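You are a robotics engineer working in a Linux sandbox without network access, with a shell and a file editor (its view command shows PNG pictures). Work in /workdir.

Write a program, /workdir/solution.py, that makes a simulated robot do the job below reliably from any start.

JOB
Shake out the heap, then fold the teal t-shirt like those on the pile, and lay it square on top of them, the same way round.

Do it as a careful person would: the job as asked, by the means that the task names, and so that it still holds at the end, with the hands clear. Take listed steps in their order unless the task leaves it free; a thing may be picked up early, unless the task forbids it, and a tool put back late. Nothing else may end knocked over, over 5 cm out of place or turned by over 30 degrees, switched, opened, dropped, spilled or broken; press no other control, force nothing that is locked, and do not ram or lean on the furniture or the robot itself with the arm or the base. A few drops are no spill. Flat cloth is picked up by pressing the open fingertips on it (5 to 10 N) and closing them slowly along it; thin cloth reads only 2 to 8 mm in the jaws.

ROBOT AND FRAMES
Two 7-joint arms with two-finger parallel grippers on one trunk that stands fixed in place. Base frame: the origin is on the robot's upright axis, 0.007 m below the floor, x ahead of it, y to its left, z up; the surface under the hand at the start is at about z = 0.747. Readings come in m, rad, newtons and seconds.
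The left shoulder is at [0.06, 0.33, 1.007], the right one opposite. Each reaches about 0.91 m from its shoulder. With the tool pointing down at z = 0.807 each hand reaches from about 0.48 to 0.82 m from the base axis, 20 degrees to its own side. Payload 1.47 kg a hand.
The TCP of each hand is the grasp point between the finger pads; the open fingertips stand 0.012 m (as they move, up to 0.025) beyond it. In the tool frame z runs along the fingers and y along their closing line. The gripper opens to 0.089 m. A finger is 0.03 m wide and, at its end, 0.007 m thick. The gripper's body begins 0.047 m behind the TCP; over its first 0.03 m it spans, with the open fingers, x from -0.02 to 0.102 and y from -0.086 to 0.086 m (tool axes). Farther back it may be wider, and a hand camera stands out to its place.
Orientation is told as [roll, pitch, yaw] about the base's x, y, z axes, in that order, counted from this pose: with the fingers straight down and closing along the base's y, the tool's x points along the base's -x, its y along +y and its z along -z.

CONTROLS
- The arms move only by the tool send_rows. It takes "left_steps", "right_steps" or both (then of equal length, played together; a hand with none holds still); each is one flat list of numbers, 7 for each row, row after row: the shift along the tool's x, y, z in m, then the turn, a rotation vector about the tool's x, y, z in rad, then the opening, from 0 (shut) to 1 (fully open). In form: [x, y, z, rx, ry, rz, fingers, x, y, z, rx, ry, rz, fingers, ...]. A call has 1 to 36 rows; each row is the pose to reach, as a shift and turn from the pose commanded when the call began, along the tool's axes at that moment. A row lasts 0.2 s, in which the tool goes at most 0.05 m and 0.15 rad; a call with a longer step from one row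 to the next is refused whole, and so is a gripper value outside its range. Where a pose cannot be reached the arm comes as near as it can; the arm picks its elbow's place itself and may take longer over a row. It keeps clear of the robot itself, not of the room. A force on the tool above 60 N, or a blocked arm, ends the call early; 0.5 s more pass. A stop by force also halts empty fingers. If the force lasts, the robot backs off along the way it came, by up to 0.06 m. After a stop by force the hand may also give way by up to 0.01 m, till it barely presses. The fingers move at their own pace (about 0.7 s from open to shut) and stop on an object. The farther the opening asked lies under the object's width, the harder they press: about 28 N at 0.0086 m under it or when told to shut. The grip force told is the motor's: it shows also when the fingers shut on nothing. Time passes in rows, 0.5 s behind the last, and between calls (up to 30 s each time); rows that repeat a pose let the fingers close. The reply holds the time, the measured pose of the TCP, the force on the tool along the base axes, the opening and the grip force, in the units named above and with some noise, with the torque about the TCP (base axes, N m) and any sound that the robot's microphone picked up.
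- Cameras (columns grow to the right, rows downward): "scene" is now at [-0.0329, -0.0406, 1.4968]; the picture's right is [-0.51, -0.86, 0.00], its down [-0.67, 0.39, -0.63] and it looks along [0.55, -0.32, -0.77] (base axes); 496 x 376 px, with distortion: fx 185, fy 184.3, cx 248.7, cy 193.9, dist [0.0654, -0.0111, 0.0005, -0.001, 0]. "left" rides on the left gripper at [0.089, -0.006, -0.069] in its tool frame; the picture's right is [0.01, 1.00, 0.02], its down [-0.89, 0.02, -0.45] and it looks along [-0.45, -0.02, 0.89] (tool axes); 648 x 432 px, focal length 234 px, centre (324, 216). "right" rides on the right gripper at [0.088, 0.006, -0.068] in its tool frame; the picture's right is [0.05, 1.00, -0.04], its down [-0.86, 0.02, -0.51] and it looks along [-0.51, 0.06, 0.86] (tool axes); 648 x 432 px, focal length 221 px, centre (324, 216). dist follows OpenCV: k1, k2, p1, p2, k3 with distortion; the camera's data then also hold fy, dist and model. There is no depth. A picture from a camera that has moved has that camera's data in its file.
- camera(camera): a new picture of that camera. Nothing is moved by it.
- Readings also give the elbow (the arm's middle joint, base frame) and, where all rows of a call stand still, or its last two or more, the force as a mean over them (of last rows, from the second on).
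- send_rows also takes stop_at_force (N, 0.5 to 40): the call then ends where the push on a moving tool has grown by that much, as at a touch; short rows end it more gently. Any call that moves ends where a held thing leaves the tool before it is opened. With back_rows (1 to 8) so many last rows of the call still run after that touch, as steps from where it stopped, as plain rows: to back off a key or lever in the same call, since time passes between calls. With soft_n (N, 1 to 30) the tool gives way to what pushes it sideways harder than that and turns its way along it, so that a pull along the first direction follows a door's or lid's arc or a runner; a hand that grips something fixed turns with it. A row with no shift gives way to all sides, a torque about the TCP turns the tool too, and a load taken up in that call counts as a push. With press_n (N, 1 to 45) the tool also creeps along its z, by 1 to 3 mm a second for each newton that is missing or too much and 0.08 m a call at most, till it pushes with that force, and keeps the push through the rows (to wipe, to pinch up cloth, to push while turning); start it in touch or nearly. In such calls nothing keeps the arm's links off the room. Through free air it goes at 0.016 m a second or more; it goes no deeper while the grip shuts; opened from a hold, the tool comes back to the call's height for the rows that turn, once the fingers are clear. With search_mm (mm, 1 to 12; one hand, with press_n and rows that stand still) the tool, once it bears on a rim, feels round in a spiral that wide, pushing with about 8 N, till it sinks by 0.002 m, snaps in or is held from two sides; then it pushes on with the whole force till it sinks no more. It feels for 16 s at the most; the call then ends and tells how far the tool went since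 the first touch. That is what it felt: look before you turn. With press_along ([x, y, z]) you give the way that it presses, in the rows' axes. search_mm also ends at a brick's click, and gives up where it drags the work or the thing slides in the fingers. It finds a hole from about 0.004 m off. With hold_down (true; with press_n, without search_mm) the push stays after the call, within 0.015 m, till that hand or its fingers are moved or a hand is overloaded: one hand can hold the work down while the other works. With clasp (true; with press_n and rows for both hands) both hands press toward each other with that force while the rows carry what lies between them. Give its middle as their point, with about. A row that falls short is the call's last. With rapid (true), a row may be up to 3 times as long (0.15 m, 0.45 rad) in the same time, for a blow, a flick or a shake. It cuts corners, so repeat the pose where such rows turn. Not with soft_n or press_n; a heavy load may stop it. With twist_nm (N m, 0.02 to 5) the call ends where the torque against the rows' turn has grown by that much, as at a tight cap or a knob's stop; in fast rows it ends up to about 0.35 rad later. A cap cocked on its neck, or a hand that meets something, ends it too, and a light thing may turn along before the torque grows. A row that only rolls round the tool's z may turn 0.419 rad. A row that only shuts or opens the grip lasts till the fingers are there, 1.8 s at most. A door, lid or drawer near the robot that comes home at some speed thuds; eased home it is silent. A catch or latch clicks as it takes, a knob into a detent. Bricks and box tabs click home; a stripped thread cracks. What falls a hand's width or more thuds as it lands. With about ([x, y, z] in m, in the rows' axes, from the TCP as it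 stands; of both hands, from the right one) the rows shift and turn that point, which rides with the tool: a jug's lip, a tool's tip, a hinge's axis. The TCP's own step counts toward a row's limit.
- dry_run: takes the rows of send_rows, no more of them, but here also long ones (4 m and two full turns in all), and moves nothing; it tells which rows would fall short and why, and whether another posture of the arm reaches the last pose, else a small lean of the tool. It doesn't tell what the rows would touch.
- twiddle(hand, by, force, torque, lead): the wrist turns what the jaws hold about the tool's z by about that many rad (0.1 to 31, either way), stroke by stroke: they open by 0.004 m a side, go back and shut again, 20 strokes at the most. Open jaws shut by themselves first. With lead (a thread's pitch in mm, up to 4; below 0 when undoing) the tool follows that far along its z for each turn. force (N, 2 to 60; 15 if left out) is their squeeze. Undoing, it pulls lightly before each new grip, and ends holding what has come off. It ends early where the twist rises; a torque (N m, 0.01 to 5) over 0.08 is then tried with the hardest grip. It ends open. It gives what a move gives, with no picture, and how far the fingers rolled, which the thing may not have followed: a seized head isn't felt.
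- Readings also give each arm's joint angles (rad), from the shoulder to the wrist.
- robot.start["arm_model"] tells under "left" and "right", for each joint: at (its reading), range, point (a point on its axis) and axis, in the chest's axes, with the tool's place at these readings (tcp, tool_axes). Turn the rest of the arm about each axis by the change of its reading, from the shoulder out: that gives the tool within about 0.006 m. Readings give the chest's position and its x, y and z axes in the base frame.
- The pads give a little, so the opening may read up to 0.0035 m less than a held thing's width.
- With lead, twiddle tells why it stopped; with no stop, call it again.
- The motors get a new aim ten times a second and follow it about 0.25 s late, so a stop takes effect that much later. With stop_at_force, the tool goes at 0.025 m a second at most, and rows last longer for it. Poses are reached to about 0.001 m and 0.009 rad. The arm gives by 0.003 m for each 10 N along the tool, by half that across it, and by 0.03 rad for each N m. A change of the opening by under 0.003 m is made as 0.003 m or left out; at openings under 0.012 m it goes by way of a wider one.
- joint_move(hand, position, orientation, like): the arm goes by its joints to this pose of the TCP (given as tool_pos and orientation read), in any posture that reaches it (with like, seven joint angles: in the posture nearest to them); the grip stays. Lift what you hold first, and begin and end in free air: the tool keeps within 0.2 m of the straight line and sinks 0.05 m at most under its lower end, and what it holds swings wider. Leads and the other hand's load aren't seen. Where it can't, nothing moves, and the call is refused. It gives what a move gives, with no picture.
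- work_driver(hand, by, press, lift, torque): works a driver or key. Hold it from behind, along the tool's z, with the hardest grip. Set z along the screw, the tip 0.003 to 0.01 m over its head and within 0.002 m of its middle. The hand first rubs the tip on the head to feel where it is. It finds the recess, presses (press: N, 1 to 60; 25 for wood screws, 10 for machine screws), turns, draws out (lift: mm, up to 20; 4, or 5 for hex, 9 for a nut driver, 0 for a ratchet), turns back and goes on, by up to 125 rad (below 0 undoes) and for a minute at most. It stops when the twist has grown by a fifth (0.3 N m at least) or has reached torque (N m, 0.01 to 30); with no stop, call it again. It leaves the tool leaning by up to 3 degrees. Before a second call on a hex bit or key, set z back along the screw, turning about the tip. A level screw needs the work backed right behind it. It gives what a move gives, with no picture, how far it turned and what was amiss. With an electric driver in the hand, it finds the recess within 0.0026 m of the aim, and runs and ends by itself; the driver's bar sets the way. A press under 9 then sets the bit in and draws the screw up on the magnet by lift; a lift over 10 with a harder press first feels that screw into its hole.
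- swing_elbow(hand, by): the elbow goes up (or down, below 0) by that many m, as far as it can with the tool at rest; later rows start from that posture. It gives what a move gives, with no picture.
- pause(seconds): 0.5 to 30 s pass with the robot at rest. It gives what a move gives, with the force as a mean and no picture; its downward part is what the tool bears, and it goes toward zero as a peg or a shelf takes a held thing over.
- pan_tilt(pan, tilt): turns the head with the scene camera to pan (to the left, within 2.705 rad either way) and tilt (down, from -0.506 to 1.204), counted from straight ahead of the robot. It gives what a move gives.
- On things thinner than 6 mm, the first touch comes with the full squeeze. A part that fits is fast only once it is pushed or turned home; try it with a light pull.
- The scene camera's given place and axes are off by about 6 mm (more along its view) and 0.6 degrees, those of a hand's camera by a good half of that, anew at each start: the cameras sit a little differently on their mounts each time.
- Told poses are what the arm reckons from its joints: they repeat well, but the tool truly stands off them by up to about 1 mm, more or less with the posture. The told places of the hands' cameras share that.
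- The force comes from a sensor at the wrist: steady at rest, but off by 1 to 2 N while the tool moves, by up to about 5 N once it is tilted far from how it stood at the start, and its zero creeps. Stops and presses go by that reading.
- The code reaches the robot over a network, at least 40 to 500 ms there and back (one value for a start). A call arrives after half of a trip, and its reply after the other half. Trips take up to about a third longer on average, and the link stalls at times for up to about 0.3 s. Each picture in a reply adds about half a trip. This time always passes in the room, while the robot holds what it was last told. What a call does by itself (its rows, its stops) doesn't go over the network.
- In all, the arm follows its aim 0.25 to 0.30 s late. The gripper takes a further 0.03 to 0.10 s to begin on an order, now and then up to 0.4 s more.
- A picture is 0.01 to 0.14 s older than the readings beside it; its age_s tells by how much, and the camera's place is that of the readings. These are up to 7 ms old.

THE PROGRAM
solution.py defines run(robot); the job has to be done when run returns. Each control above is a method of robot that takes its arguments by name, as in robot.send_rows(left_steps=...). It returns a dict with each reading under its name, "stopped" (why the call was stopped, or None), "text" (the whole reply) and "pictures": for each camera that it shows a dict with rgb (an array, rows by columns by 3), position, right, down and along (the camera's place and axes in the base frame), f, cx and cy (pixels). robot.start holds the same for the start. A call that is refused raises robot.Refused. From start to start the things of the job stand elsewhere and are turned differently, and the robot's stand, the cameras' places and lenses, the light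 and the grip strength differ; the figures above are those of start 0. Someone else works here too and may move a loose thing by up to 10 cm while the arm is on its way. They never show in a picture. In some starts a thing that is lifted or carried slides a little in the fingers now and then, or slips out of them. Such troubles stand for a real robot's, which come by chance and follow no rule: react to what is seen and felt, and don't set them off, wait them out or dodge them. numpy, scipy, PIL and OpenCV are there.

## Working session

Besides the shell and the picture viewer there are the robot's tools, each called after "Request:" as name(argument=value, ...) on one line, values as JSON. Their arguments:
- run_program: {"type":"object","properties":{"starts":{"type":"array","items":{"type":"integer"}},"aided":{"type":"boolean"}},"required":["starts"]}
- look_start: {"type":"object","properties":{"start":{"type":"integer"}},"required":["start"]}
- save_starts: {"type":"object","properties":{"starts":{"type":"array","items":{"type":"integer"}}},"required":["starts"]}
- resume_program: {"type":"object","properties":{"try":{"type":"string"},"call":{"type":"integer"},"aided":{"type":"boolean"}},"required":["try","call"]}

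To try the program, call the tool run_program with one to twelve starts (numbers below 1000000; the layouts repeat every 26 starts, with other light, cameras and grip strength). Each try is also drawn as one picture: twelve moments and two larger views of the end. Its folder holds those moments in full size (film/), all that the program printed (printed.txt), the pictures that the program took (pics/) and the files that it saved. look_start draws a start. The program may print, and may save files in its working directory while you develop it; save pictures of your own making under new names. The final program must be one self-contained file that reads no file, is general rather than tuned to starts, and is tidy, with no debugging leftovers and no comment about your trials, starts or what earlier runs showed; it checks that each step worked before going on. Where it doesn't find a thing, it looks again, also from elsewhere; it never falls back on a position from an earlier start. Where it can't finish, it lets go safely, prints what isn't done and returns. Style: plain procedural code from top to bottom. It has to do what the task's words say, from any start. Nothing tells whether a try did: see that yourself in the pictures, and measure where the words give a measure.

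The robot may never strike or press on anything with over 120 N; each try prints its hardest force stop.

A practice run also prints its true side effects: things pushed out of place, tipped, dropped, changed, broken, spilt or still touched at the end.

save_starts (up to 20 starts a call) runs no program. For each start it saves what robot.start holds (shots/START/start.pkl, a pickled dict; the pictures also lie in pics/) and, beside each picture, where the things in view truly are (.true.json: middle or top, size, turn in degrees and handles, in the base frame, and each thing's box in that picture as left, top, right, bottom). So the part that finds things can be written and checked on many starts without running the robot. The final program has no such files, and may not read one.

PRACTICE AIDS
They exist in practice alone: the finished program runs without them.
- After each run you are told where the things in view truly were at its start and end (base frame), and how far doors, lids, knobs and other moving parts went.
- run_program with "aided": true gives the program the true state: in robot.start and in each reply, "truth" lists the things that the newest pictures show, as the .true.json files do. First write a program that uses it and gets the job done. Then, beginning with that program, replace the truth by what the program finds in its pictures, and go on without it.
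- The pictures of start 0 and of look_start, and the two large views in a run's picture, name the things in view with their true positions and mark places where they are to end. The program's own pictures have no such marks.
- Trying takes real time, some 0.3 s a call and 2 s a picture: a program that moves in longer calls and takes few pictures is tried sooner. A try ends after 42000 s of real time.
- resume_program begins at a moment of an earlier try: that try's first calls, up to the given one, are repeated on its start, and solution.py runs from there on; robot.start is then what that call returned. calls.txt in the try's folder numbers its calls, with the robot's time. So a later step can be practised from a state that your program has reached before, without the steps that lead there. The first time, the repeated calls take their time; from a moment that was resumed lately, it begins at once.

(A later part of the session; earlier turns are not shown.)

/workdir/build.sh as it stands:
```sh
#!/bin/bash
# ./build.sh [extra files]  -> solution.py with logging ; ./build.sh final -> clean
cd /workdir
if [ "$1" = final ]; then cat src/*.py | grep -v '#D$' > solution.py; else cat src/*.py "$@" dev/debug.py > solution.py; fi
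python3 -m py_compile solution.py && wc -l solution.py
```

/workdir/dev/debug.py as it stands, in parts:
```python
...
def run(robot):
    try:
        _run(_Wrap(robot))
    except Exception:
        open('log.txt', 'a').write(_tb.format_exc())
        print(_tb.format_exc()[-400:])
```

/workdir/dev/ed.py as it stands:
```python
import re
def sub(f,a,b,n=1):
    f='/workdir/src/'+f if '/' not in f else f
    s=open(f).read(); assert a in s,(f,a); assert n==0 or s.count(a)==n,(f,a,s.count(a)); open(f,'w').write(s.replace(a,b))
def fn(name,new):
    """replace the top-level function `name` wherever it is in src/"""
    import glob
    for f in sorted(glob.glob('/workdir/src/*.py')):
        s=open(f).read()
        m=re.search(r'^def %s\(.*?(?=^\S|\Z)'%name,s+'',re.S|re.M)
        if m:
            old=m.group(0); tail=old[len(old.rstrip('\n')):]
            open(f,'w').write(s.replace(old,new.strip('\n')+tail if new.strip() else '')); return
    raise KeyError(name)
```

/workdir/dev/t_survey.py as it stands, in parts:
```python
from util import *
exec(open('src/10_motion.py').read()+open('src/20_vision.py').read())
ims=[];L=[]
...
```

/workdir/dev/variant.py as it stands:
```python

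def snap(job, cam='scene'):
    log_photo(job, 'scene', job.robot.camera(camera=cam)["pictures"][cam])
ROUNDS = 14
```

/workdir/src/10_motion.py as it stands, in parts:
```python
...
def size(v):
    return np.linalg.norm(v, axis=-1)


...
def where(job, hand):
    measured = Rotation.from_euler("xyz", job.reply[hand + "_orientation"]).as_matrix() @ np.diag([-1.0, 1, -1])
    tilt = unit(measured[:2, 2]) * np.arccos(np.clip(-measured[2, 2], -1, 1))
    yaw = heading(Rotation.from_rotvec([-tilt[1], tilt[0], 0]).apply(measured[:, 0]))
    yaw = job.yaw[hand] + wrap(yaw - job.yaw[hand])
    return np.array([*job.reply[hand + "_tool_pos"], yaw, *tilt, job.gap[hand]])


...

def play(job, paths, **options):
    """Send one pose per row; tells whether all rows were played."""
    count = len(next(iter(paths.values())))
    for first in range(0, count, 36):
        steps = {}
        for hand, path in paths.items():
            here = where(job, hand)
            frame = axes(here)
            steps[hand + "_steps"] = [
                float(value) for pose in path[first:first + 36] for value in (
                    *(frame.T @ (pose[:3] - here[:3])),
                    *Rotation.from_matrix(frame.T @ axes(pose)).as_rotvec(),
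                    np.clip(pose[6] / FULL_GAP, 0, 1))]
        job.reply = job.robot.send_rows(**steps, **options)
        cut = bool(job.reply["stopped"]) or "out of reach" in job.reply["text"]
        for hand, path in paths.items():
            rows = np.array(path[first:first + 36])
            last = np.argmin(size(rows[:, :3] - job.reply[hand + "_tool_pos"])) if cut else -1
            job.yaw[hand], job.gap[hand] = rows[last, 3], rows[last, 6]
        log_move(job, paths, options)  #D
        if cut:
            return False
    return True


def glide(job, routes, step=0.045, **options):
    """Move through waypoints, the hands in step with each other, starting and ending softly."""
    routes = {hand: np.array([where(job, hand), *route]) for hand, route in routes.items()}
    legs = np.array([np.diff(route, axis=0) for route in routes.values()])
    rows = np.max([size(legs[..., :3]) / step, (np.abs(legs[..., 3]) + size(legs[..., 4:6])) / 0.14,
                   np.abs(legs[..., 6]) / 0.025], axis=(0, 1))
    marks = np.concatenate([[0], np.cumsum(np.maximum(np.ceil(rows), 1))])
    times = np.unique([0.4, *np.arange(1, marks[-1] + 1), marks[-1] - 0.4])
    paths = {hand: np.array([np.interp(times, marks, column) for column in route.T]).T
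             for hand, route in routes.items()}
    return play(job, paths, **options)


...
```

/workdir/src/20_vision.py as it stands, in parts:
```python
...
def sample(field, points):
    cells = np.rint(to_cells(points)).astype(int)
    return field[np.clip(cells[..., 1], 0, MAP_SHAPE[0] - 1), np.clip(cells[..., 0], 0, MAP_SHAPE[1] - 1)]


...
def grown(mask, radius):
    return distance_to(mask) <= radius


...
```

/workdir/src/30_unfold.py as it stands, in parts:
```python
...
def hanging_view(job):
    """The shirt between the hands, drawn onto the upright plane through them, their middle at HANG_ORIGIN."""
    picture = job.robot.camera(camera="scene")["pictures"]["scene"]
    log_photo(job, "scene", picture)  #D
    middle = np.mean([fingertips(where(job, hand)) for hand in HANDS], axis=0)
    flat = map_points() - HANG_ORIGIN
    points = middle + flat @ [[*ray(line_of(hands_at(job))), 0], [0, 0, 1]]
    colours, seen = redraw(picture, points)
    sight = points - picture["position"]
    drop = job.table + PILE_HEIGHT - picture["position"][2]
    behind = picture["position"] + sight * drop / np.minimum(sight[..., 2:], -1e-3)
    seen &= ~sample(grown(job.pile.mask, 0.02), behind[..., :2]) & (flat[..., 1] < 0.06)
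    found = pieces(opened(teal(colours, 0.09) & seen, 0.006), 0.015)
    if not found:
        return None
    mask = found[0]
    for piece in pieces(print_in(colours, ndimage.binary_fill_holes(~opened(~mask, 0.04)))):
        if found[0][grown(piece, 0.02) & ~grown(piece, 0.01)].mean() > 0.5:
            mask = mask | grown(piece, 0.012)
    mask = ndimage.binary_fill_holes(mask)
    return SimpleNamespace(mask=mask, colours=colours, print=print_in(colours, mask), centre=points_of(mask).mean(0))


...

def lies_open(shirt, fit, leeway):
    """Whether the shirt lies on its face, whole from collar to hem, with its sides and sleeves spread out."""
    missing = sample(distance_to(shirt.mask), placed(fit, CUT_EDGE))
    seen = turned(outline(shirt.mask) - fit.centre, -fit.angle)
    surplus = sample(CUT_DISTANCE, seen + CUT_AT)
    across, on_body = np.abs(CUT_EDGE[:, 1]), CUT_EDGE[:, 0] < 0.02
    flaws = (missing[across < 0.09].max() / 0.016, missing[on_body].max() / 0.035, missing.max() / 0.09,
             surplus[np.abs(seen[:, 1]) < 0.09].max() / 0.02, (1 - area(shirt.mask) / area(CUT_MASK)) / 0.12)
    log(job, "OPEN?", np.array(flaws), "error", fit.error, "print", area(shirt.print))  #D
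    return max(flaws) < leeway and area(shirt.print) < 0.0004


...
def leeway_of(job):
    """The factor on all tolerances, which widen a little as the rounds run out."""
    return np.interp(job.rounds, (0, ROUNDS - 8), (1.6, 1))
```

Request:
run_program(starts=[52,53,54,55,56,57,58,59,60,61,62,63], aided=true)

```text
start 52: the program ran to its end; ended at 34 s after 14 calls; force stops 0; side effects: none; picture: runs/025_start52/film.png
truly, at the start (base frame, m): teal t-shirt middle [0.484, -0.367, 0.778], its own corners (two of the hem, then the upper outer ends) [[0.507, -0.301, 0.759], [0.437, -0.35, 0.761], [0.484, -0.356, 0.748], [0.517, -0.287, 0.748]], the middle of its top edge [0.487, -0.34, 0.758], 18% lying open; folded teal t-shirt middle [0.411, 0.052, 0.777]; folded teal t-shirt middle [0.418, 0.058, 0.757]; white basket middle [0.768, 0.033, 0.777], turned -107.0 degrees
truly, at the end (base frame, m): teal t-shirt middle [0.484, -0.367, 0.778], its own corners (two of the hem, then the upper outer ends) [[0.507, -0.301, 0.759], [0.437, -0.35, 0.761], [0.484, -0.356, 0.748], [0.517, -0.287, 0.748]], the middle of its top edge [0.487, -0.34, 0.758], 18% lying open; folded teal t-shirt middle [0.411, 0.052, 0.777]; folded teal t-shirt middle [0.418, 0.058, 0.757]
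e 1270, in run
    shirt, fit = shake_out(job)
                 ~~~~~~~~~^^^^^
  File "solution.py", line 954, in shake_out
    if lies_open(shirt, fit, leeway_of(job)):
       ~~~~~~~~~^^^^^^^^^^^^^^^^^^^^^^^^^^^^
  File "solution.py", line 942, in lies_open
    log(job, "OPEN?", np.array(flaws), "error", fit.error, "print", area(shirt.print))  #D
        ^^^
NameError: name 'job' is not defined

start 53: the program ran to its end; ended at 31 s after 14 calls; force stops 0; side effects: none; picture: runs/025_start53/film.png
truly, at the start (base frame, m): teal t-shirt middle [0.458, -0.329, 0.783], its own corners (two of the hem, then the upper outer ends) [[0.451, -0.254, 0.749], [0.445, -0.296, 0.749], [0.455, -0.374, 0.749], [0.514, -0.23, 0.749]], the middle of its top edge [0.512, -0.347, 0.749], 20% lying open; folded teal t-shirt middle [0.511, 0.082, 0.778]; folded teal t-shirt middle [0.509, 0.09, 0.758]; white basket middle [0.793, 0.06, 0.778], turned -106.0 degrees
truly, at the end (base frame, m): teal t-shirt middle [0.458, -0.329, 0.783], its own corners (two of the hem, then the upper outer ends) [[0.451, -0.254, 0.749], [0.445, -0.296, 0.749], [0.455, -0.374, 0.749], [0.514, -0.23, 0.749]], the middle of its top edge [0.512, -0.347, 0.749], 20% lying open; folded teal t-shirt middle [0.511, 0.082, 0.778]; folded teal t-shirt middle [0.509, 0.09, 0.758]
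e 1270, in run
    shirt, fit = shake_out(job)
                 ~~~~~~~~~^^^^^
  File "solution.py", line 954, in shake_out
    if lies_open(shirt, fit, leeway_of(job)):
       ~~~~~~~~~^^^^^^^^^^^^^^^^^^^^^^^^^^^^
  File "solution.py", line 942, in lies_open
    log(job, "OPEN?", np.array(flaws), "error", fit.error, "print", area(shirt.print))  #D
        ^^^
NameError: name 'job' is not defined

start 54: the program ran to its end; ended at 34 s after 14 calls; force stops 0; side effects: none; picture: runs/025_start54/film.png
truly, at the start (base frame, m): teal t-shirt middle [0.56, -0.277, 0.763], its own corners (two of the hem, then the upper outer ends) [[0.611, -0.294, 0.736], [0.56, -0.287, 0.775], [0.63, -0.228, 0.736], [0.541, -0.358, 0.736]], the middle of its top edge [0.541, -0.251, 0.737], 19% lying open; folded teal t-shirt middle [0.492, 0.071, 0.765]; folded teal t-shirt middle [0.498, 0.077, 0.745]
truly, at the end (base frame, m): teal t-shirt middle [0.56, -0.277, 0.763], its own corners (two of the hem, then the upper outer ends) [[0.611, -0.294, 0.736], [0.56, -0.287, 0.775], [0.63, -0.228, 0.736], [0.541, -0.358, 0.736]], the middle of its top edge [0.541, -0.251, 0.737], 19% lying open; folded teal t-shirt middle [0.492, 0.071, 0.765]; folded teal t-shirt middle [0.498, 0.077, 0.745]
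e 1270, in run
    shirt, fit = shake_out(job)
                 ~~~~~~~~~^^^^^
  File "solution.py", line 954, in shake_out
    if lies_open(shirt, fit, leeway_of(job)):
       ~~~~~~~~~^^^^^^^^^^^^^^^^^^^^^^^^^^^^
  File "solution.py", line 942, in lies_open
    log(job, "OPEN?", np.array(flaws), "error", fit.error, "print", area(shirt.print))  #D
        ^^^
NameError: name 'job' is not defined

start 55: the program ran to its end; ended at 35 s after 14 calls; force stops 0; side effects: none; picture: runs/025_start55/film.png
truly, at the start (base frame, m): teal t-shirt middle [0.587, -0.277, 0.763], its own corners (two of the hem, then the upper outer ends) [[0.635, -0.3, 0.734], [0.605, -0.3, 0.744], [0.662, -0.2, 0.734], [0.564, -0.356, 0.734]], the middle of its top edge [0.558, -0.182, 0.742], 19% lying open; folded teal t-shirt middle [0.562, -0.043, 0.763]; folded teal t-shirt middle [0.564, -0.035, 0.743]
truly, at the end (base frame, m): teal t-shirt middle [0.587, -0.277, 0.763], its own corners (two of the hem, then the upper outer ends) [[0.635, -0.3, 0.734], [0.605, -0.3, 0.744], [0.662, -0.2, 0.734], [0.564, -0.356, 0.734]], the middle of its top edge [0.558, -0.182, 0.742], 19% lying open; folded teal t-shirt middle [0.562, -0.043, 0.763]
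e 1270, in run
    shirt, fit = shake_out(job)
                 ~~~~~~~~~^^^^^
  File "solution.py", line 954, in shake_out
    if lies_open(shirt, fit, leeway_of(job)):
       ~~~~~~~~~^^^^^^^^^^^^^^^^^^^^^^^^^^^^
  File "solution.py", line 942, in lies_open
    log(job, "OPEN?", np.array(flaws), "error", fit.error, "print", area(shirt.print))  #D
        ^^^
NameError: name 'job' is not defined

start 56: the program ran to its end; ended at 32 s after 14 calls; force stops 0; side effects: none; picture: runs/025_start56/film.png
truly, at the start (base frame, m): teal t-shirt middle [0.652, -0.338, 0.765], its own corners (two of the hem, then the upper outer ends) [[0.636, -0.271, 0.735], [0.642, -0.326, 0.734], [0.562, -0.396, 0.734], [0.714, -0.272, 0.734]], the middle of its top edge [0.655, -0.433, 0.735], 20% lying open; folded teal t-shirt middle [0.506, -0.102, 0.763]; folded teal t-shirt middle [0.514, -0.102, 0.743]
truly, at the end (base frame, m): teal t-shirt middle [0.652, -0.338, 0.765], its own corners (two of the hem, then the upper outer ends) [[0.636, -0.271, 0.735], [0.642, -0.326, 0.734], [0.562, -0.396, 0.734], [0.714, -0.272, 0.734]], the middle of its top edge [0.655, -0.433, 0.735], 20% lying open
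e 1270, in run
    shirt, fit = shake_out(job)
                 ~~~~~~~~~^^^^^
  File "solution.py", line 954, in shake_out
    if lies_open(shirt, fit, leeway_of(job)):
       ~~~~~~~~~^^^^^^^^^^^^^^^^^^^^^^^^^^^^
  File "solution.py", line 942, in lies_open
    log(job, "OPEN?", np.array(flaws), "error", fit.error, "print", area(shirt.print))  #D
        ^^^
NameError: name 'job' is not defined

start 57: the program ran to its end; ended at 33 s after 14 calls; force stops 0; side effects: none; picture: runs/025_start57/film.png
truly, at the start (base frame, m): teal t-shirt middle [0.57, -0.367, 0.771], its own corners (two of the hem, then the upper outer ends) [[0.598, -0.459, 0.746], [0.633, -0.392, 0.746], [0.67, -0.307, 0.746], [0.526, -0.439, 0.746]], the middle of its top edge [0.581, -0.284, 0.747], 20% lying open; folded teal t-shirt middle [0.432, 0.012, 0.775]; folded teal t-shirt middle [0.436, 0.02, 0.755]
truly, at the end (base frame, m): teal t-shirt middle [0.57, -0.367, 0.771], its own corners (two of the hem, then the upper outer ends) [[0.598, -0.459, 0.746], [0.633, -0.392, 0.746], [0.67, -0.307, 0.746], [0.526, -0.439, 0.746]], the middle of its top edge [0.581, -0.284, 0.747], 20% lying open; folded teal t-shirt middle [0.432, 0.012, 0.775]; folded teal t-shirt middle [0.436, 0.02, 0.755]
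e 1270, in run
    shirt, fit = shake_out(job)
                 ~~~~~~~~~^^^^^
  File "solution.py", line 954, in shake_out
    if lies_open(shirt, fit, leeway_of(job)):
       ~~~~~~~~~^^^^^^^^^^^^^^^^^^^^^^^^^^^^
  File "solution.py", line 942, in lies_open
    log(job, "OPEN?", np.array(flaws), "error", fit.error, "print", area(shirt.print))  #D
        ^^^
NameError: name 'job' is not defined

start 58: the program ran to its end; ended at 32 s after 14 calls; force stops 0; side effects: none; picture: runs/025_start58/film.png
truly, at the start (base frame, m): teal t-shirt middle [0.467, -0.402, 0.775], its own corners (two of the hem, then the upper outer ends) [[0.447, -0.47, 0.748], [0.498, -0.446, 0.749], [0.586, -0.387, 0.749], [0.399, -0.471, 0.748]], the middle of its top edge [0.494, -0.358, 0.748], 22% lying open; folded teal t-shirt middle [0.496, -0.008, 0.777]; folded teal t-shirt middle [0.501, -0.001, 0.757]; white basket middle [0.83, -0.104, 0.777], turned -80.0 degrees
truly, at the end (base frame, m): teal t-shirt middle [0.467, -0.402, 0.775], its own corners (two of the hem, then the upper outer ends) [[0.447, -0.47, 0.748], [0.498, -0.446, 0.749], [0.586, -0.387, 0.749], [0.399, -0.471, 0.748]], the middle of its top edge [0.494, -0.358, 0.748], 22% lying open; folded teal t-shirt middle [0.496, -0.008, 0.777]
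e 1270, in run
    shirt, fit = shake_out(job)
                 ~~~~~~~~~^^^^^
  File "solution.py", line 954, in shake_out
    if lies_open(shirt, fit, leeway_of(job)):
       ~~~~~~~~~^^^^^^^^^^^^^^^^^^^^^^^^^^^^
  File "solution.py", line 942, in lies_open
    log(job, "OPEN?", np.array(flaws), "error", fit.error, "print", area(shirt.print))  #D
        ^^^
NameError: name 'job' is not defined

start 59: the program ran to its end; ended at 32 s after 14 calls; force stops 0; side effects: none; picture: runs/025_start59/film.png
truly, at the start (base frame, m): teal t-shirt middle [0.478, -0.383, 0.782], its own corners (two of the hem, then the upper outer ends) [[0.477, -0.428, 0.75], [0.487, -0.395, 0.75], [0.573, -0.35, 0.749], [0.435, -0.462, 0.749]], the middle of its top edge [0.482, -0.342, 0.75], 18% lying open; folded teal t-shirt middle [0.432, -0.035, 0.778]; folded teal t-shirt middle [0.44, -0.033, 0.758]
truly, at the end (base frame, m): teal t-shirt middle [0.478, -0.383, 0.782], its own corners (two of the hem, then the upper outer ends) [[0.477, -0.428, 0.75], [0.487, -0.395, 0.75], [0.573, -0.35, 0.749], [0.435, -0.462, 0.749]], the middle of its top edge [0.482, -0.342, 0.75], 18% lying open; folded teal t-shirt middle [0.432, -0.035, 0.778]
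e 1270, in run
    shirt, fit = shake_out(job)
                 ~~~~~~~~~^^^^^
  File "solution.py", line 954, in shake_out
    if lies_open(shirt, fit, leeway_of(job)):
       ~~~~~~~~~^^^^^^^^^^^^^^^^^^^^^^^^^^^^
  File "solution.py", line 942, in lies_open
    log(job, "OPEN?", np.array(flaws), "error", fit.error, "print", area(shirt.print))  #D
        ^^^
NameError: name 'job' is not defined

start 60: the program ran to its end; ended at 34 s after 14 calls; force stops 0; side effects: none; picture: runs/025_start60/film.png
truly, at the start (base frame, m): teal t-shirt middle [0.513, -0.286, 0.763], its own corners (two of the hem, then the upper outer ends) [[0.467, -0.309, 0.733], [0.514, -0.278, 0.746], [0.437, -0.356, 0.732], [0.595, -0.217, 0.732]], the middle of its top edge [0.531, -0.381, 0.733], 21% lying open; folded teal t-shirt middle [0.449, -0.048, 0.761]; folded teal t-shirt middle [0.454, -0.041, 0.741]
truly, at the end (base frame, m): teal t-shirt middle [0.513, -0.286, 0.763], its own corners (two of the hem, then the upper outer ends) [[0.467, -0.309, 0.733], [0.514, -0.278, 0.746], [0.437, -0.356, 0.732], [0.595, -0.217, 0.732]], the middle of its top edge [0.531, -0.381, 0.733], 21% lying open; folded teal t-shirt middle [0.449, -0.048, 0.761]
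e 1270, in run
    shirt, fit = shake_out(job)
                 ~~~~~~~~~^^^^^
  File "solution.py", line 954, in shake_out
    if lies_open(shirt, fit, leeway_of(job)):
       ~~~~~~~~~^^^^^^^^^^^^^^^^^^^^^^^^^^^^
  File "solution.py", line 942, in lies_open
    log(job, "OPEN?", np.array(flaws), "error", fit.error, "print", area(shirt.print))  #D
        ^^^
NameError: name 'job' is not defined

start 61: the program ran to its end; ended at 32 s after 14 calls; force stops 0; side effects: none; picture: runs/025_start61/film.png
truly, at the start (base frame, m): teal t-shirt middle [0.408, -0.383, 0.769], its own corners (two of the hem, then the upper outer ends) [[0.447, -0.421, 0.738], [0.404, -0.385, 0.756], [0.506, -0.34, 0.738], [0.359, -0.435, 0.738]], the middle of its top edge [0.425, -0.281, 0.739], 19% lying open; folded teal t-shirt middle [0.426, -0.05, 0.767]; folded teal t-shirt middle [0.426, -0.042, 0.747]; white basket middle [0.774, 0.001, 0.767], turned -78.0 degrees
truly, at the end (base frame, m): teal t-shirt middle [0.408, -0.383, 0.769], its own corners (two of the hem, then the upper outer ends) [[0.447, -0.421, 0.738], [0.404, -0.385, 0.756], [0.506, -0.34, 0.738], [0.359, -0.435, 0.738]], the middle of its top edge [0.425, -0.281, 0.739], 19% lying open
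e 1270, in run
    shirt, fit = shake_out(job)
                 ~~~~~~~~~^^^^^
  File "solution.py", line 954, in shake_out
    if lies_open(shirt, fit, leeway_of(job)):
       ~~~~~~~~~^^^^^^^^^^^^^^^^^^^^^^^^^^^^
  File "solution.py", line 942, in lies_open
    log(job, "OPEN?", np.array(flaws), "error", fit.error, "print", area(shirt.print))  #D
        ^^^
NameError: name 'job' is not defined

start 62: the program ran to its end; ended at 30 s after 14 calls; force stops 0; side effects: none; picture: runs/025_start62/film.png
truly, at the start (base frame, m): teal t-shirt middle [0.506, -0.367, 0.777], its own corners (two of the hem, then the upper outer ends) [[0.508, -0.317, 0.746], [0.503, -0.36, 0.759], [0.414, -0.419, 0.746], [0.603, -0.326, 0.746]], the middle of its top edge [0.497, -0.477, 0.751], 22% lying open; folded teal t-shirt middle [0.424, 0.019, 0.774]; folded teal t-shirt middle [0.427, 0.027, 0.754]; white basket middle [0.742, 0.027, 0.775], turned -98.0 degrees
truly, at the end (base frame, m): teal t-shirt middle [0.506, -0.367, 0.777], its own corners (two of the hem, then the upper outer ends) [[0.508, -0.317, 0.746], [0.503, -0.36, 0.759], [0.414, -0.419, 0.746], [0.603, -0.326, 0.746]], the middle of its top edge [0.497, -0.477, 0.751], 22% lying open; folded teal t-shirt middle [0.424, 0.019, 0.774]; folded teal t-shirt middle [0.427, 0.027, 0.754]
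e 1270, in run
    shirt, fit = shake_out(job)
                 ~~~~~~~~~^^^^^
  File "solution.py", line 954, in shake_out
    if lies_open(shirt, fit, leeway_of(job)):
       ~~~~~~~~~^^^^^^^^^^^^^^^^^^^^^^^^^^^^
  File "solution.py", line 942, in lies_open
    log(job, "OPEN?", np.array(flaws), "error", fit.error, "print", area(shirt.print))  #D
        ^^^
NameError: name 'job' is not defined

start 63: the program ran to its end; ended at 31 s after 14 calls; force stops 0; side effects: none; picture: runs/025_start63/film.png
truly, at the start (base frame, m): teal t-shirt middle [0.484, -0.421, 0.776], its own corners (two of the hem, then the upper outer ends) [[0.463, -0.385, 0.741], [0.481, -0.385, 0.758], [0.462, -0.47, 0.74], [0.552, -0.372, 0.74]], the middle of its top edge [0.518, -0.467, 0.741], 18% lying open; folded teal t-shirt middle [0.429, -0.067, 0.769]; folded teal t-shirt middle [0.433, -0.059, 0.749]; white basket middle [0.73, -0.057, 0.769], turned -80.0 degrees
truly, at the end (base frame, m): teal t-shirt middle [0.484, -0.421, 0.776], its own corners (two of the hem, then the upper outer ends) [[0.463, -0.385, 0.741], [0.481, -0.385, 0.758], [0.462, -0.47, 0.74], [0.552, -0.372, 0.74]], the middle of its top edge [0.518, -0.467, 0.741], 18% lying open
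e 1270, in run
    shirt, fit = shake_out(job)
                 ~~~~~~~~~^^^^^
  File "solution.py", line 954, in shake_out
    if lies_open(shirt, fit, leeway_of(job)):
       ~~~~~~~~~^^^^^^^^^^^^^^^^^^^^^^^^^^^^
  File "solution.py", line 942, in lies_open
    log(job, "OPEN?", np.array(flaws), "error", fit.error, "print", area(shirt.print))  #D
        ^^^
NameError: name 'job' is not defined
```

```bash
cd /workdir; cat > /tmp/e.py <<'EOF'
import sys; sys.path.insert(0,'dev')
from ed import *
sub('30_unfold.py','def lies_open(shirt, fit, leeway)','def lies_open(job, shirt, fit)')
sub('30_unfold.py','max(flaws) < leeway and','max(flaws) < leeway_of(job) and')
sub('30_unfold.py','lies_open(shirt, fit, leeway_of(job))','lies_open(job, shirt, fit)')
EOF
python3 /tmp/e.py
cat > dev/names.py <<'EOF'
import symtable, builtins, ast, re
s=open('/workdir/solution.py').read(); top=symtable.symtable(s,'s','exec')
known={x.get_name() for x in top.get_symbols() if x.is_assigned() or x.is_imported() or x.is_namespace()}
def walk(t):
    for x in t.get_symbols():
        n=x.get_name()
        if x.is_global() and x.is_referenced() and n not in known and not hasattr(builtins,n): print('UNDEFINED',t.get_name(),n)
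    for c in t.get_children(): walk(c)
walk(top)
for n in known:
    if len(re.findall(r'\b%s\b'%n,s))<2: print('unused',n)
for k,l in enumerate(s.split('\n')):
    if len(l)>120 and not l.endswith('#D') and 'import time as' not in s: print('long',k+1)
EOF
echo 'python3 dev/names.py' >> build.sh
cat > dev/mock.py <<'EOF'
# smoke test: a kinematic robot that shows recorded pictures
import sys, os, glob, gzip, pickle, numpy as np
from scipy.spatial.transform import Rotation as R
os.makedirs('/tmp/mock',exist_ok=True); os.chdir('/tmp/mock'); os.system('rm -f /tmp/mock/*')
G={}; exec(open('/workdir/solution.py').read(),G)
d='/workdir/runs/'+sys.argv[1]
P=[pickle.load(gzip.open(f)) for f in sorted(glob.glob(d+'/ph*.pkl'))]
class Bot:
    class Refused(Exception): pass
    def __init__(s):
        s.st=pickle.load(open('/workdir/shots/1/start.pkl','rb')); s.start=dict(s.st); s.k=0
    def r(s,stop=None): return dict(s.st,stopped=stop,text='')
    def send_rows(s,**kw):
        for h in ('left','right'):
            if h+'_steps' not in kw: continue
            rows=np.reshape(kw[h+'_steps'],(-1,7)); assert len(rows)<=36
            m=3 if kw.get('rapid') else 1; full=np.vstack([np.zeros(7),rows]); rot=R.from_rotvec(full[:,3:6])
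            if np.linalg.norm(np.diff(full[:,:3],axis=0),axis=1).max()>0.05*m or (rot[:-1].inv()*rot[1:]).magnitude().max()>0.15*m: raise ValueError('long step')
            F=np.diag([-1.,1,-1]); M=R.from_euler('xyz',s.st[h+'_orientation']).as_matrix()@F
            p=s.st[h+'_tool_pos']+M@rows[-1,:3]; p[2]=max(p[2],P[-1]['job']['table']+0.024); s.st[h+'_tool_pos']=p
            s.st[h+'_orientation']=R.from_matrix(M@rot[-1].as_matrix()@F).as_euler('xyz'); s.st[h+'_finger_gap']=max(0.003,rows[-1,6]*0.089)
        return s.r('touch' if kw.get('stop_at_force')==4 else None)
    def joint_move(s,hand,position,orientation,like=None):
        s.st[hand+'_tool_pos']=np.array(position); s.st[hand+'_orientation']=orientation; return s.r()
    def pan_tilt(s,**k): return s.r()
    def pause(s,**k): return s.r()
    def camera(s,camera):
        if camera=='scene': return dict(pictures={camera:[p for p in P if p['hand']=='scene'][-1]['picture']})
        if s.st[camera+'_finger_gap']>0.08:
            s.k+=1
        Q=[p for p in P if p['hand']=='right' and p['reply']['right_finger_gap']>0.08]
        return dict(pictures={camera:Q[min(s.k,len(Q))-1]['picture']})
G['run'](Bot())
EOF
./build.sh dev/variant.py; ls shots | head -30 | tr '\n' ' '; time python3 dev/mock.py 007_start1; grep -v " mv \| photo " /tmp/mock/log.txt | awk '{printf "%s ", $3}'
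```

```text
1333 solution.py
0 1 10 11 12 2 3 4 5 6 7 8 9  line 1322, in f
  File "/workdir/dev/mock.py", line 18, in send_rows
    if np.linalg.norm(np.diff(full[:,:3],axis=0),axis=1).max()>0.05*m or (rot[:-1].inv()*rot[1:]).magnitude().max()>0.15*m: raise ValueError('long step')
                                                                                                                            ^^^^^^^^^^^^^^^^^^^^^^^^^^^^^
ValueError: long step

PILE OPEN? CREASED SINGLE OPEN? CREASED SINGLE OPEN? CREASED ENDS HANG LAY recent line line line line line line line line line or  step 
real	0m4.066s
user	0m4.097s
sys	0m0.199s
```

```bash
cd /workdir; grep -A12 "LAY" /tmp/mock/log.txt | cut -c1-200 | head -12; cat > /tmp/e.py <<'EOF'
import sys; sys.path.insert(0,'dev')
from ed import *
sub('10_motion.py','''def play(job, paths, **options):
    """Send one pose per row; tells whether all rows were played."""
    count = len(next(iter(paths.values())))
    for first in range(0, count, 36):''','''def in_rows(job, routes, shift, turn, soft=False):
    """The routes cut into rows of a greatest shift and turn, the hands in step with each other."""
    routes = {hand: np.array([where(job, hand), *route]) for hand, route in routes.items()}
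    legs = np.array([np.diff(route, axis=0) for route in routes.values()])
    rows = np.max([size(legs[..., :3]) / shift, (np.abs(legs[..., 3]) + size(legs[..., 4:6])) / turn,
                   soft * np.abs(legs[..., 6]) / 0.025], axis=(0, 1))
    marks = np.concatenate([[0], np.cumsum(np.maximum(np.ceil(rows), 1))])
    times = sorted([*np.arange(1, marks[-1] + 1), *([0.4, marks[-1] - 0.4] if soft else [])])
    return {hand: np.array([np.interp(times, marks, column) for column in route.T]).T
            for hand, route in routes.items()}


def play(job, paths, **options):
    """Send one pose per row, or more rows where it is too far; tells whether all rows were played."""
    pace = 3 if options.get("rapid") else 1
    paths = in_rows(job, paths, 0.0495 * pace, 0.148 * pace)
    for first in range(0, len(next(iter(paths.values()))), 36):''')
sub('10_motion.py','rows = np.array(path[first:first + 36])','rows = path[first:first + 36]')
fn('glide','''
def glide(job, routes, step=0.045, **options):
    """Move through waypoints, starting and ending softly."""
    return play(job, in_rows(job, routes, step, 0.14, soft=True), **options)
''')
EOF
python3 /tmp/e.py; ./build.sh dev/variant.py;  time python3 dev/mock.py 007_start1; grep -v " mv \| photo " /tmp/mock/log.txt | awk '{printf "%s ", $3}'
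```

```text
[36 0/4] LAY 192.6361997247555 [ 0.2 -0.7] -1.0734300391180558 way 1 gain 0.12 depth 0.972 span 0.5471314808890783 [275.448 192.636 241.685]
[37 0/4]  mv l [ 0.537 -0.199  1.8   -1.073  1.79  -0.53 ] F[0.0, 0.0, 0.0] g3.0:0 r [ 0.798 -0.68   1.8   -1.073  1.79  -0.53 ] F[0.0, 0.0, 0.0] g3.0:0  !! None ['']
Traceback (most recent call last):
  File "<string>", line 1330, in run
  File "<string>", line 1270, in run
  File "<string>", line 979, in shake_out
  File "<string>", line 922, in spread
  File "<string>", line 877, in lay_out
  File "<string>", line 698, in carry
  File "<string>", line 158, in play
  File "<string>", line 1322, in f
  File "/workdir/dev/mock.py", line 18, in send_rows
1338 solution.py
Not done: the t-shirt is not folded: it would not come to lie neatly
PILE OPEN? CREASED SINGLE OPEN? CREASED SINGLE OPEN? CREASED ENDS HANG LAY OPEN? CREASED SINGLE OPEN? SIDE PULL SIDE SIDE PULL SIDE SIDE PULL SIDE SIDE AIM AIM NEAT? OPEN? CREASED SINGLE OPEN? CREASED SINGLE OPEN? CREASED SINGLE OPEN? CREASED SINGLE OPEN? CREASED SINGLE OPEN? CREASED SINGLE OPEN? CREASED SINGLE OPEN? CREASED SINGLE OPEN? CREASED SINGLE 
real	0m12.912s
user	0m13.047s
sys	0m0.256s
```

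```bash
cd /workdir; cat > /tmp/e.py <<'EOF'
import sys; sys.path.insert(0,'dev')
from ed import *
sub('30_unfold.py','''    seen &= ~sample(grown(job.pile.mask, 0.02), behind[..., :2]) & (flat[..., 1] < 0.06)
''','''    seen &= ~sample(grown(job.pile.mask, 0.02), behind[..., :2])
    seen &= (flat[..., 1] < 0.06) & (points[..., 2] > job.table)
''')
sub('/workdir/dev/debug.py',"print(_tb.format_exc()[-400:])","print(_tb.format_exc()[-60:])")
EOF
python3 /tmp/e.py; ./build.sh dev/variant.py; rm -rf runs/025_*/pics
```

```text
1339 solution.py
```

Request:
run_program(starts=[52,53,54,55,56,57,58,59,60,61,62,63], aided=true)

```text
start 52: the program ran to its end; ended at 565 s after 152 calls; force stops 0; side effects: none; picture: runs/026_start52/film.png
truly, at the start (base frame, m): teal t-shirt middle [0.484, -0.367, 0.778], its own corners (two of the hem, then the upper outer ends) [[0.507, -0.301, 0.759], [0.437, -0.35, 0.761], [0.484, -0.356, 0.748], [0.517, -0.287, 0.748]], the middle of its top edge [0.487, -0.34, 0.758], 18% lying open; folded teal t-shirt middle [0.411, 0.052, 0.777]; folded teal t-shirt middle [0.418, 0.058, 0.757]; white basket middle [0.768, 0.033, 0.777], turned -107.0 degrees
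truly, at the end (base frame, m): teal t-shirt middle [0.376, -0.373, 0.757], its own corners (two of the hem, then the upper outer ends) [[0.344, -0.656, 0.749], [0.488, -0.446, 0.749], [0.343, -0.169, 0.751], [0.541, -0.417, 0.756]], the middle of its top edge [0.402, -0.208, 0.749], 46% lying open; folded teal t-shirt middle [0.411, 0.052, 0.777]; folded teal t-shirt middle [0.418, 0.058, 0.757]
Not done: the t-shirt is not folded: it would not come to lie neatly

start 53: the program ran to its end; ended at 536 s after 143 calls; force stops 0; side effects: none; picture: runs/026_start53/film.png
truly, at the start (base frame, m): teal t-shirt middle [0.458, -0.329, 0.783], its own corners (two of the hem, then the upper outer ends) [[0.451, -0.254, 0.749], [0.445, -0.296, 0.749], [0.455, -0.374, 0.749], [0.514, -0.23, 0.749]], the middle of its top edge [0.512, -0.347, 0.749], 20% lying open; folded teal t-shirt middle [0.511, 0.082, 0.778]; folded teal t-shirt middle [0.509, 0.09, 0.758]; white basket middle [0.793, 0.06, 0.778], turned -106.0 degrees
truly, at the end (base frame, m): teal t-shirt middle [0.379, -0.451, 0.762], its own corners (two of the hem, then the upper outer ends) [[0.399, -0.277, 0.75], [0.496, -0.24, 0.758], [0.278, -0.427, 0.749], [0.431, -0.515, 0.75]], the middle of its top edge [0.361, -0.655, 0.758], 40% lying open; folded teal t-shirt middle [0.511, 0.082, 0.778]; folded teal t-shirt middle [0.509, 0.09, 0.758]
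Not done: the t-shirt is not folded: it would not come to lie neatly

start 54: the program ran to its end; ended at 511 s after 139 calls; force stops 0; side effects: none; picture: runs/026_start54/film.png
truly, at the start (base frame, m): teal t-shirt middle [0.56, -0.277, 0.763], its own corners (two of the hem, then the upper outer ends) [[0.611, -0.294, 0.736], [0.56, -0.287, 0.775], [0.63, -0.228, 0.736], [0.541, -0.358, 0.736]], the middle of its top edge [0.541, -0.251, 0.737], 19% lying open; folded teal t-shirt middle [0.492, 0.071, 0.765]; folded teal t-shirt middle [0.498, 0.077, 0.745]
truly, at the end (base frame, m): teal t-shirt middle [0.52, -0.356, 0.75], its own corners (two of the hem, then the upper outer ends) [[0.591, -0.374, 0.738], [0.564, -0.214, 0.736], [0.512, -0.145, 0.742], [0.527, -0.618, 0.745]], the middle of its top edge [0.601, -0.377, 0.743], 38% lying open; folded teal t-shirt middle [0.492, 0.071, 0.765]; folded teal t-shirt middle [0.498, 0.077, 0.745]
Not done: the t-shirt is not folded: it would not come to lie neatly

start 55: the program ran to its end; ended at 702 s after 193 calls; force stops 1, the hardest at 62 N; side effects: none; picture: runs/026_start55/film.png
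truly, at the start (base frame, m): teal t-shirt middle [0.587, -0.277, 0.763], its own corners (two of the hem, then the upper outer ends) [[0.635, -0.3, 0.734], [0.605, -0.3, 0.744], [0.662, -0.2, 0.734], [0.564, -0.356, 0.734]], the middle of its top edge [0.558, -0.182, 0.742], 19% lying open; folded teal t-shirt middle [0.562, -0.043, 0.763]; folded teal t-shirt middle [0.564, -0.035, 0.743]
truly, at the end (base frame, m): teal t-shirt middle [0.552, -0.392, 0.746], its own corners (two of the hem, then the upper outer ends) [[0.661, -0.65, 0.735], [0.555, -0.493, 0.735], [0.438, -0.25, 0.734], [0.411, -0.405, 0.746]], the middle of its top edge [0.474, -0.241, 0.751], 42% lying open
Not done: the t-shirt is not folded: it would not come to lie neatly

start 56: the program ran to its end; ended at 742 s after 228 calls; force stops 0; side effects: none; picture: runs/026_start56/film.png
truly, at the start (base frame, m): teal t-shirt middle [0.652, -0.338, 0.765], its own corners (two of the hem, then the upper outer ends) [[0.636, -0.271, 0.735], [0.642, -0.326, 0.734], [0.562, -0.396, 0.734], [0.714, -0.272, 0.734]], the middle of its top edge [0.655, -0.433, 0.735], 20% lying open; folded teal t-shirt middle [0.506, -0.102, 0.763]; folded teal t-shirt middle [0.514, -0.102, 0.743]
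truly, at the end (base frame, m): teal t-shirt middle [0.649, -0.376, 0.74], its own corners (two of the hem, then the upper outer ends) [[0.732, -0.644, 0.737], [0.544, -0.42, 0.751], [0.723, -0.115, 0.757], [0.468, -0.487, 0.738]], the middle of its top edge [0.551, -0.248, 0.735], 62% lying open
Not done: the t-shirt is not folded: it would not come to lie neatly

start 57: the program ran to its end; ended at 610 s after 173 calls; force stops 0; side effects: none; picture: runs/026_start57/film.png
truly, at the start (base frame, m): teal t-shirt middle [0.57, -0.367, 0.771], its own corners (two of the hem, then the upper outer ends) [[0.598, -0.459, 0.746], [0.633, -0.392, 0.746], [0.67, -0.307, 0.746], [0.526, -0.439, 0.746]], the middle of its top edge [0.581, -0.284, 0.747], 20% lying open; folded teal t-shirt middle [0.432, 0.012, 0.775]; folded teal t-shirt middle [0.436, 0.02, 0.755]
truly, at the end (base frame, m): teal t-shirt middle [0.539, -0.368, 0.762], its own corners (two of the hem, then the upper outer ends) [[0.505, -0.356, 0.747], [0.484, -0.133, 0.749], [0.552, -0.229, 0.746], [0.577, -0.629, 0.752]], the middle of its top edge [0.54, -0.453, 0.747], 39% lying open; folded teal t-shirt middle [0.432, 0.012, 0.775]; folded teal t-shirt middle [0.436, 0.02, 0.755]
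Not done: the t-shirt is not folded: it would not come to lie neatly

start 58: the program ran to its end; ended at 607 s after 163 calls; force stops 0; side effects: none; picture: runs/026_start58/film.png
truly, at the start (base frame, m): teal t-shirt middle [0.467, -0.402, 0.775], its own corners (two of the hem, then the upper outer ends) [[0.447, -0.47, 0.748], [0.498, -0.446, 0.749], [0.586, -0.387, 0.749], [0.399, -0.471, 0.748]], the middle of its top edge [0.494, -0.358, 0.748], 22% lying open; folded teal t-shirt middle [0.496, -0.008, 0.777]; folded teal t-shirt middle [0.501, -0.001, 0.757]; white basket middle [0.83, -0.104, 0.777], turned -80.0 degrees
truly, at the end (base frame, m): teal t-shirt middle [0.557, -0.359, 0.756], its own corners (two of the hem, then the upper outer ends) [[0.627, -0.61, 0.749], [0.53, -0.411, 0.749], [0.655, -0.103, 0.759], [0.361, -0.464, 0.754]], the middle of its top edge [0.454, -0.232, 0.755], 65% lying open; folded teal t-shirt middle [0.496, -0.008, 0.777]
Not done: the t-shirt is not folded: it would not come to lie neatly

start 59: the program ran to its end; ended at 674 s after 202 calls; force stops 0; side effects: wash basket was pushed out of place; picture: runs/026_start59/film.png
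truly, at the start (base frame, m): teal t-shirt middle [0.478, -0.383, 0.782], its own corners (two of the hem, then the upper outer ends) [[0.477, -0.428, 0.75], [0.487, -0.395, 0.75], [0.573, -0.35, 0.749], [0.435, -0.462, 0.749]], the middle of its top edge [0.482, -0.342, 0.75], 18% lying open; folded teal t-shirt middle [0.432, -0.035, 0.778]; folded teal t-shirt middle [0.44, -0.033, 0.758]
truly, at the end (base frame, m): teal t-shirt middle [0.432, -0.493, 0.763], its own corners (two of the hem, then the upper outer ends) [[0.553, -0.442, 0.752], [0.437, -0.356, 0.751], [0.364, -0.283, 0.749], [0.437, -0.66, 0.763]], the middle of its top edge [0.459, -0.479, 0.778], 43% lying open; folded teal t-shirt middle [0.432, -0.035, 0.778]
Not done: the t-shirt is not folded: it would not come to lie neatly

start 60: the program ran to its end; ended at 565 s after 155 calls; force stops 0; side effects: none; picture: runs/026_start60/film.png
truly, at the start (base frame, m): teal t-shirt middle [0.513, -0.286, 0.763], its own corners (two of the hem, then the upper outer ends) [[0.467, -0.309, 0.733], [0.514, -0.278, 0.746], [0.437, -0.356, 0.732], [0.595, -0.217, 0.732]], the middle of its top edge [0.531, -0.381, 0.733], 21% lying open; folded teal t-shirt middle [0.449, -0.048, 0.761]; folded teal t-shirt middle [0.454, -0.041, 0.741]
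truly, at the end (base frame, m): teal t-shirt middle [0.543, -0.377, 0.738], its own corners (two of the hem, then the upper outer ends) [[0.593, -0.097, 0.74], [0.488, -0.334, 0.733], [0.615, -0.579, 0.737], [0.338, -0.295, 0.741]], the middle of its top edge [0.461, -0.522, 0.733], 62% lying open
Not done: the t-shirt is not folded: it would not come to lie neatly

start 61: the program ran to its end; ended at 580 s after 163 calls; force stops 0; side effects: none; picture: runs/026_start61/film.png
truly, at the start (base frame, m): teal t-shirt middle [0.408, -0.383, 0.769], its own corners (two of the hem, then the upper outer ends) [[0.447, -0.421, 0.738], [0.404, -0.385, 0.756], [0.506, -0.34, 0.738], [0.359, -0.435, 0.738]], the middle of its top edge [0.425, -0.281, 0.739], 19% lying open; folded teal t-shirt middle [0.426, -0.05, 0.767]; folded teal t-shirt middle [0.426, -0.042, 0.747]; white basket middle [0.774, 0.001, 0.767], turned -78.0 degrees
truly, at the end (base frame, m): teal t-shirt middle [0.353, -0.465, 0.752], its own corners (two of the hem, then the upper outer ends) [[0.349, -0.734, 0.739], [0.406, -0.509, 0.738], [0.411, -0.3, 0.738], [0.35, -0.485, 0.738]], the middle of its top edge [0.345, -0.343, 0.743], 32% lying open
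Not done: the t-shirt is not folded: it would not come to lie neatly

start 62: the program ran to its end; ended at 538 s after 154 calls; force stops 0; side effects: none; picture: runs/026_start62/film.png
truly, at the start (base frame, m): teal t-shirt middle [0.506, -0.367, 0.777], its own corners (two of the hem, then the upper outer ends) [[0.508, -0.317, 0.746], [0.503, -0.36, 0.759], [0.414, -0.419, 0.746], [0.603, -0.326, 0.746]], the middle of its top edge [0.497, -0.477, 0.751], 22% lying open; folded teal t-shirt middle [0.424, 0.019, 0.774]; folded teal t-shirt middle [0.427, 0.027, 0.754]; white basket middle [0.742, 0.027, 0.775], turned -98.0 degrees
truly, at the end (base frame, m): teal t-shirt middle [0.491, -0.361, 0.757], its own corners (two of the hem, then the upper outer ends) [[0.51, -0.151, 0.746], [0.48, -0.339, 0.746], [0.511, -0.63, 0.754], [0.443, -0.182, 0.746]], the middle of its top edge [0.449, -0.419, 0.746], 36% lying open; folded teal t-shirt middle [0.424, 0.019, 0.774]; folded teal t-shirt middle [0.427, 0.027, 0.754]
Not done: the t-shirt is not folded: it would not come to lie neatly

start 63: the program ran to its end; ended at 571 s after 171 calls; force stops 0; side effects: none; picture: runs/026_start63/film.png
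truly, at the start (base frame, m): teal t-shirt middle [0.484, -0.421, 0.776], its own corners (two of the hem, then the upper outer ends) [[0.463, -0.385, 0.741], [0.481, -0.385, 0.758], [0.462, -0.47, 0.74], [0.552, -0.372, 0.74]], the middle of its top edge [0.518, -0.467, 0.741], 18% lying open; folded teal t-shirt middle [0.429, -0.067, 0.769]; folded teal t-shirt middle [0.433, -0.059, 0.749]; white basket middle [0.73, -0.057, 0.769], turned -80.0 degrees
truly, at the end (base frame, m): teal t-shirt middle [0.401, -0.463, 0.752], its own corners (two of the hem, then the upper outer ends) [[0.496, -0.711, 0.749], [0.385, -0.566, 0.741], [0.388, -0.247, 0.752], [0.426, -0.474, 0.74]], the middle of its top edge [0.339, -0.302, 0.763], 42% lying open
Not done: the t-shirt is not folded: it would not come to lie neatly
```

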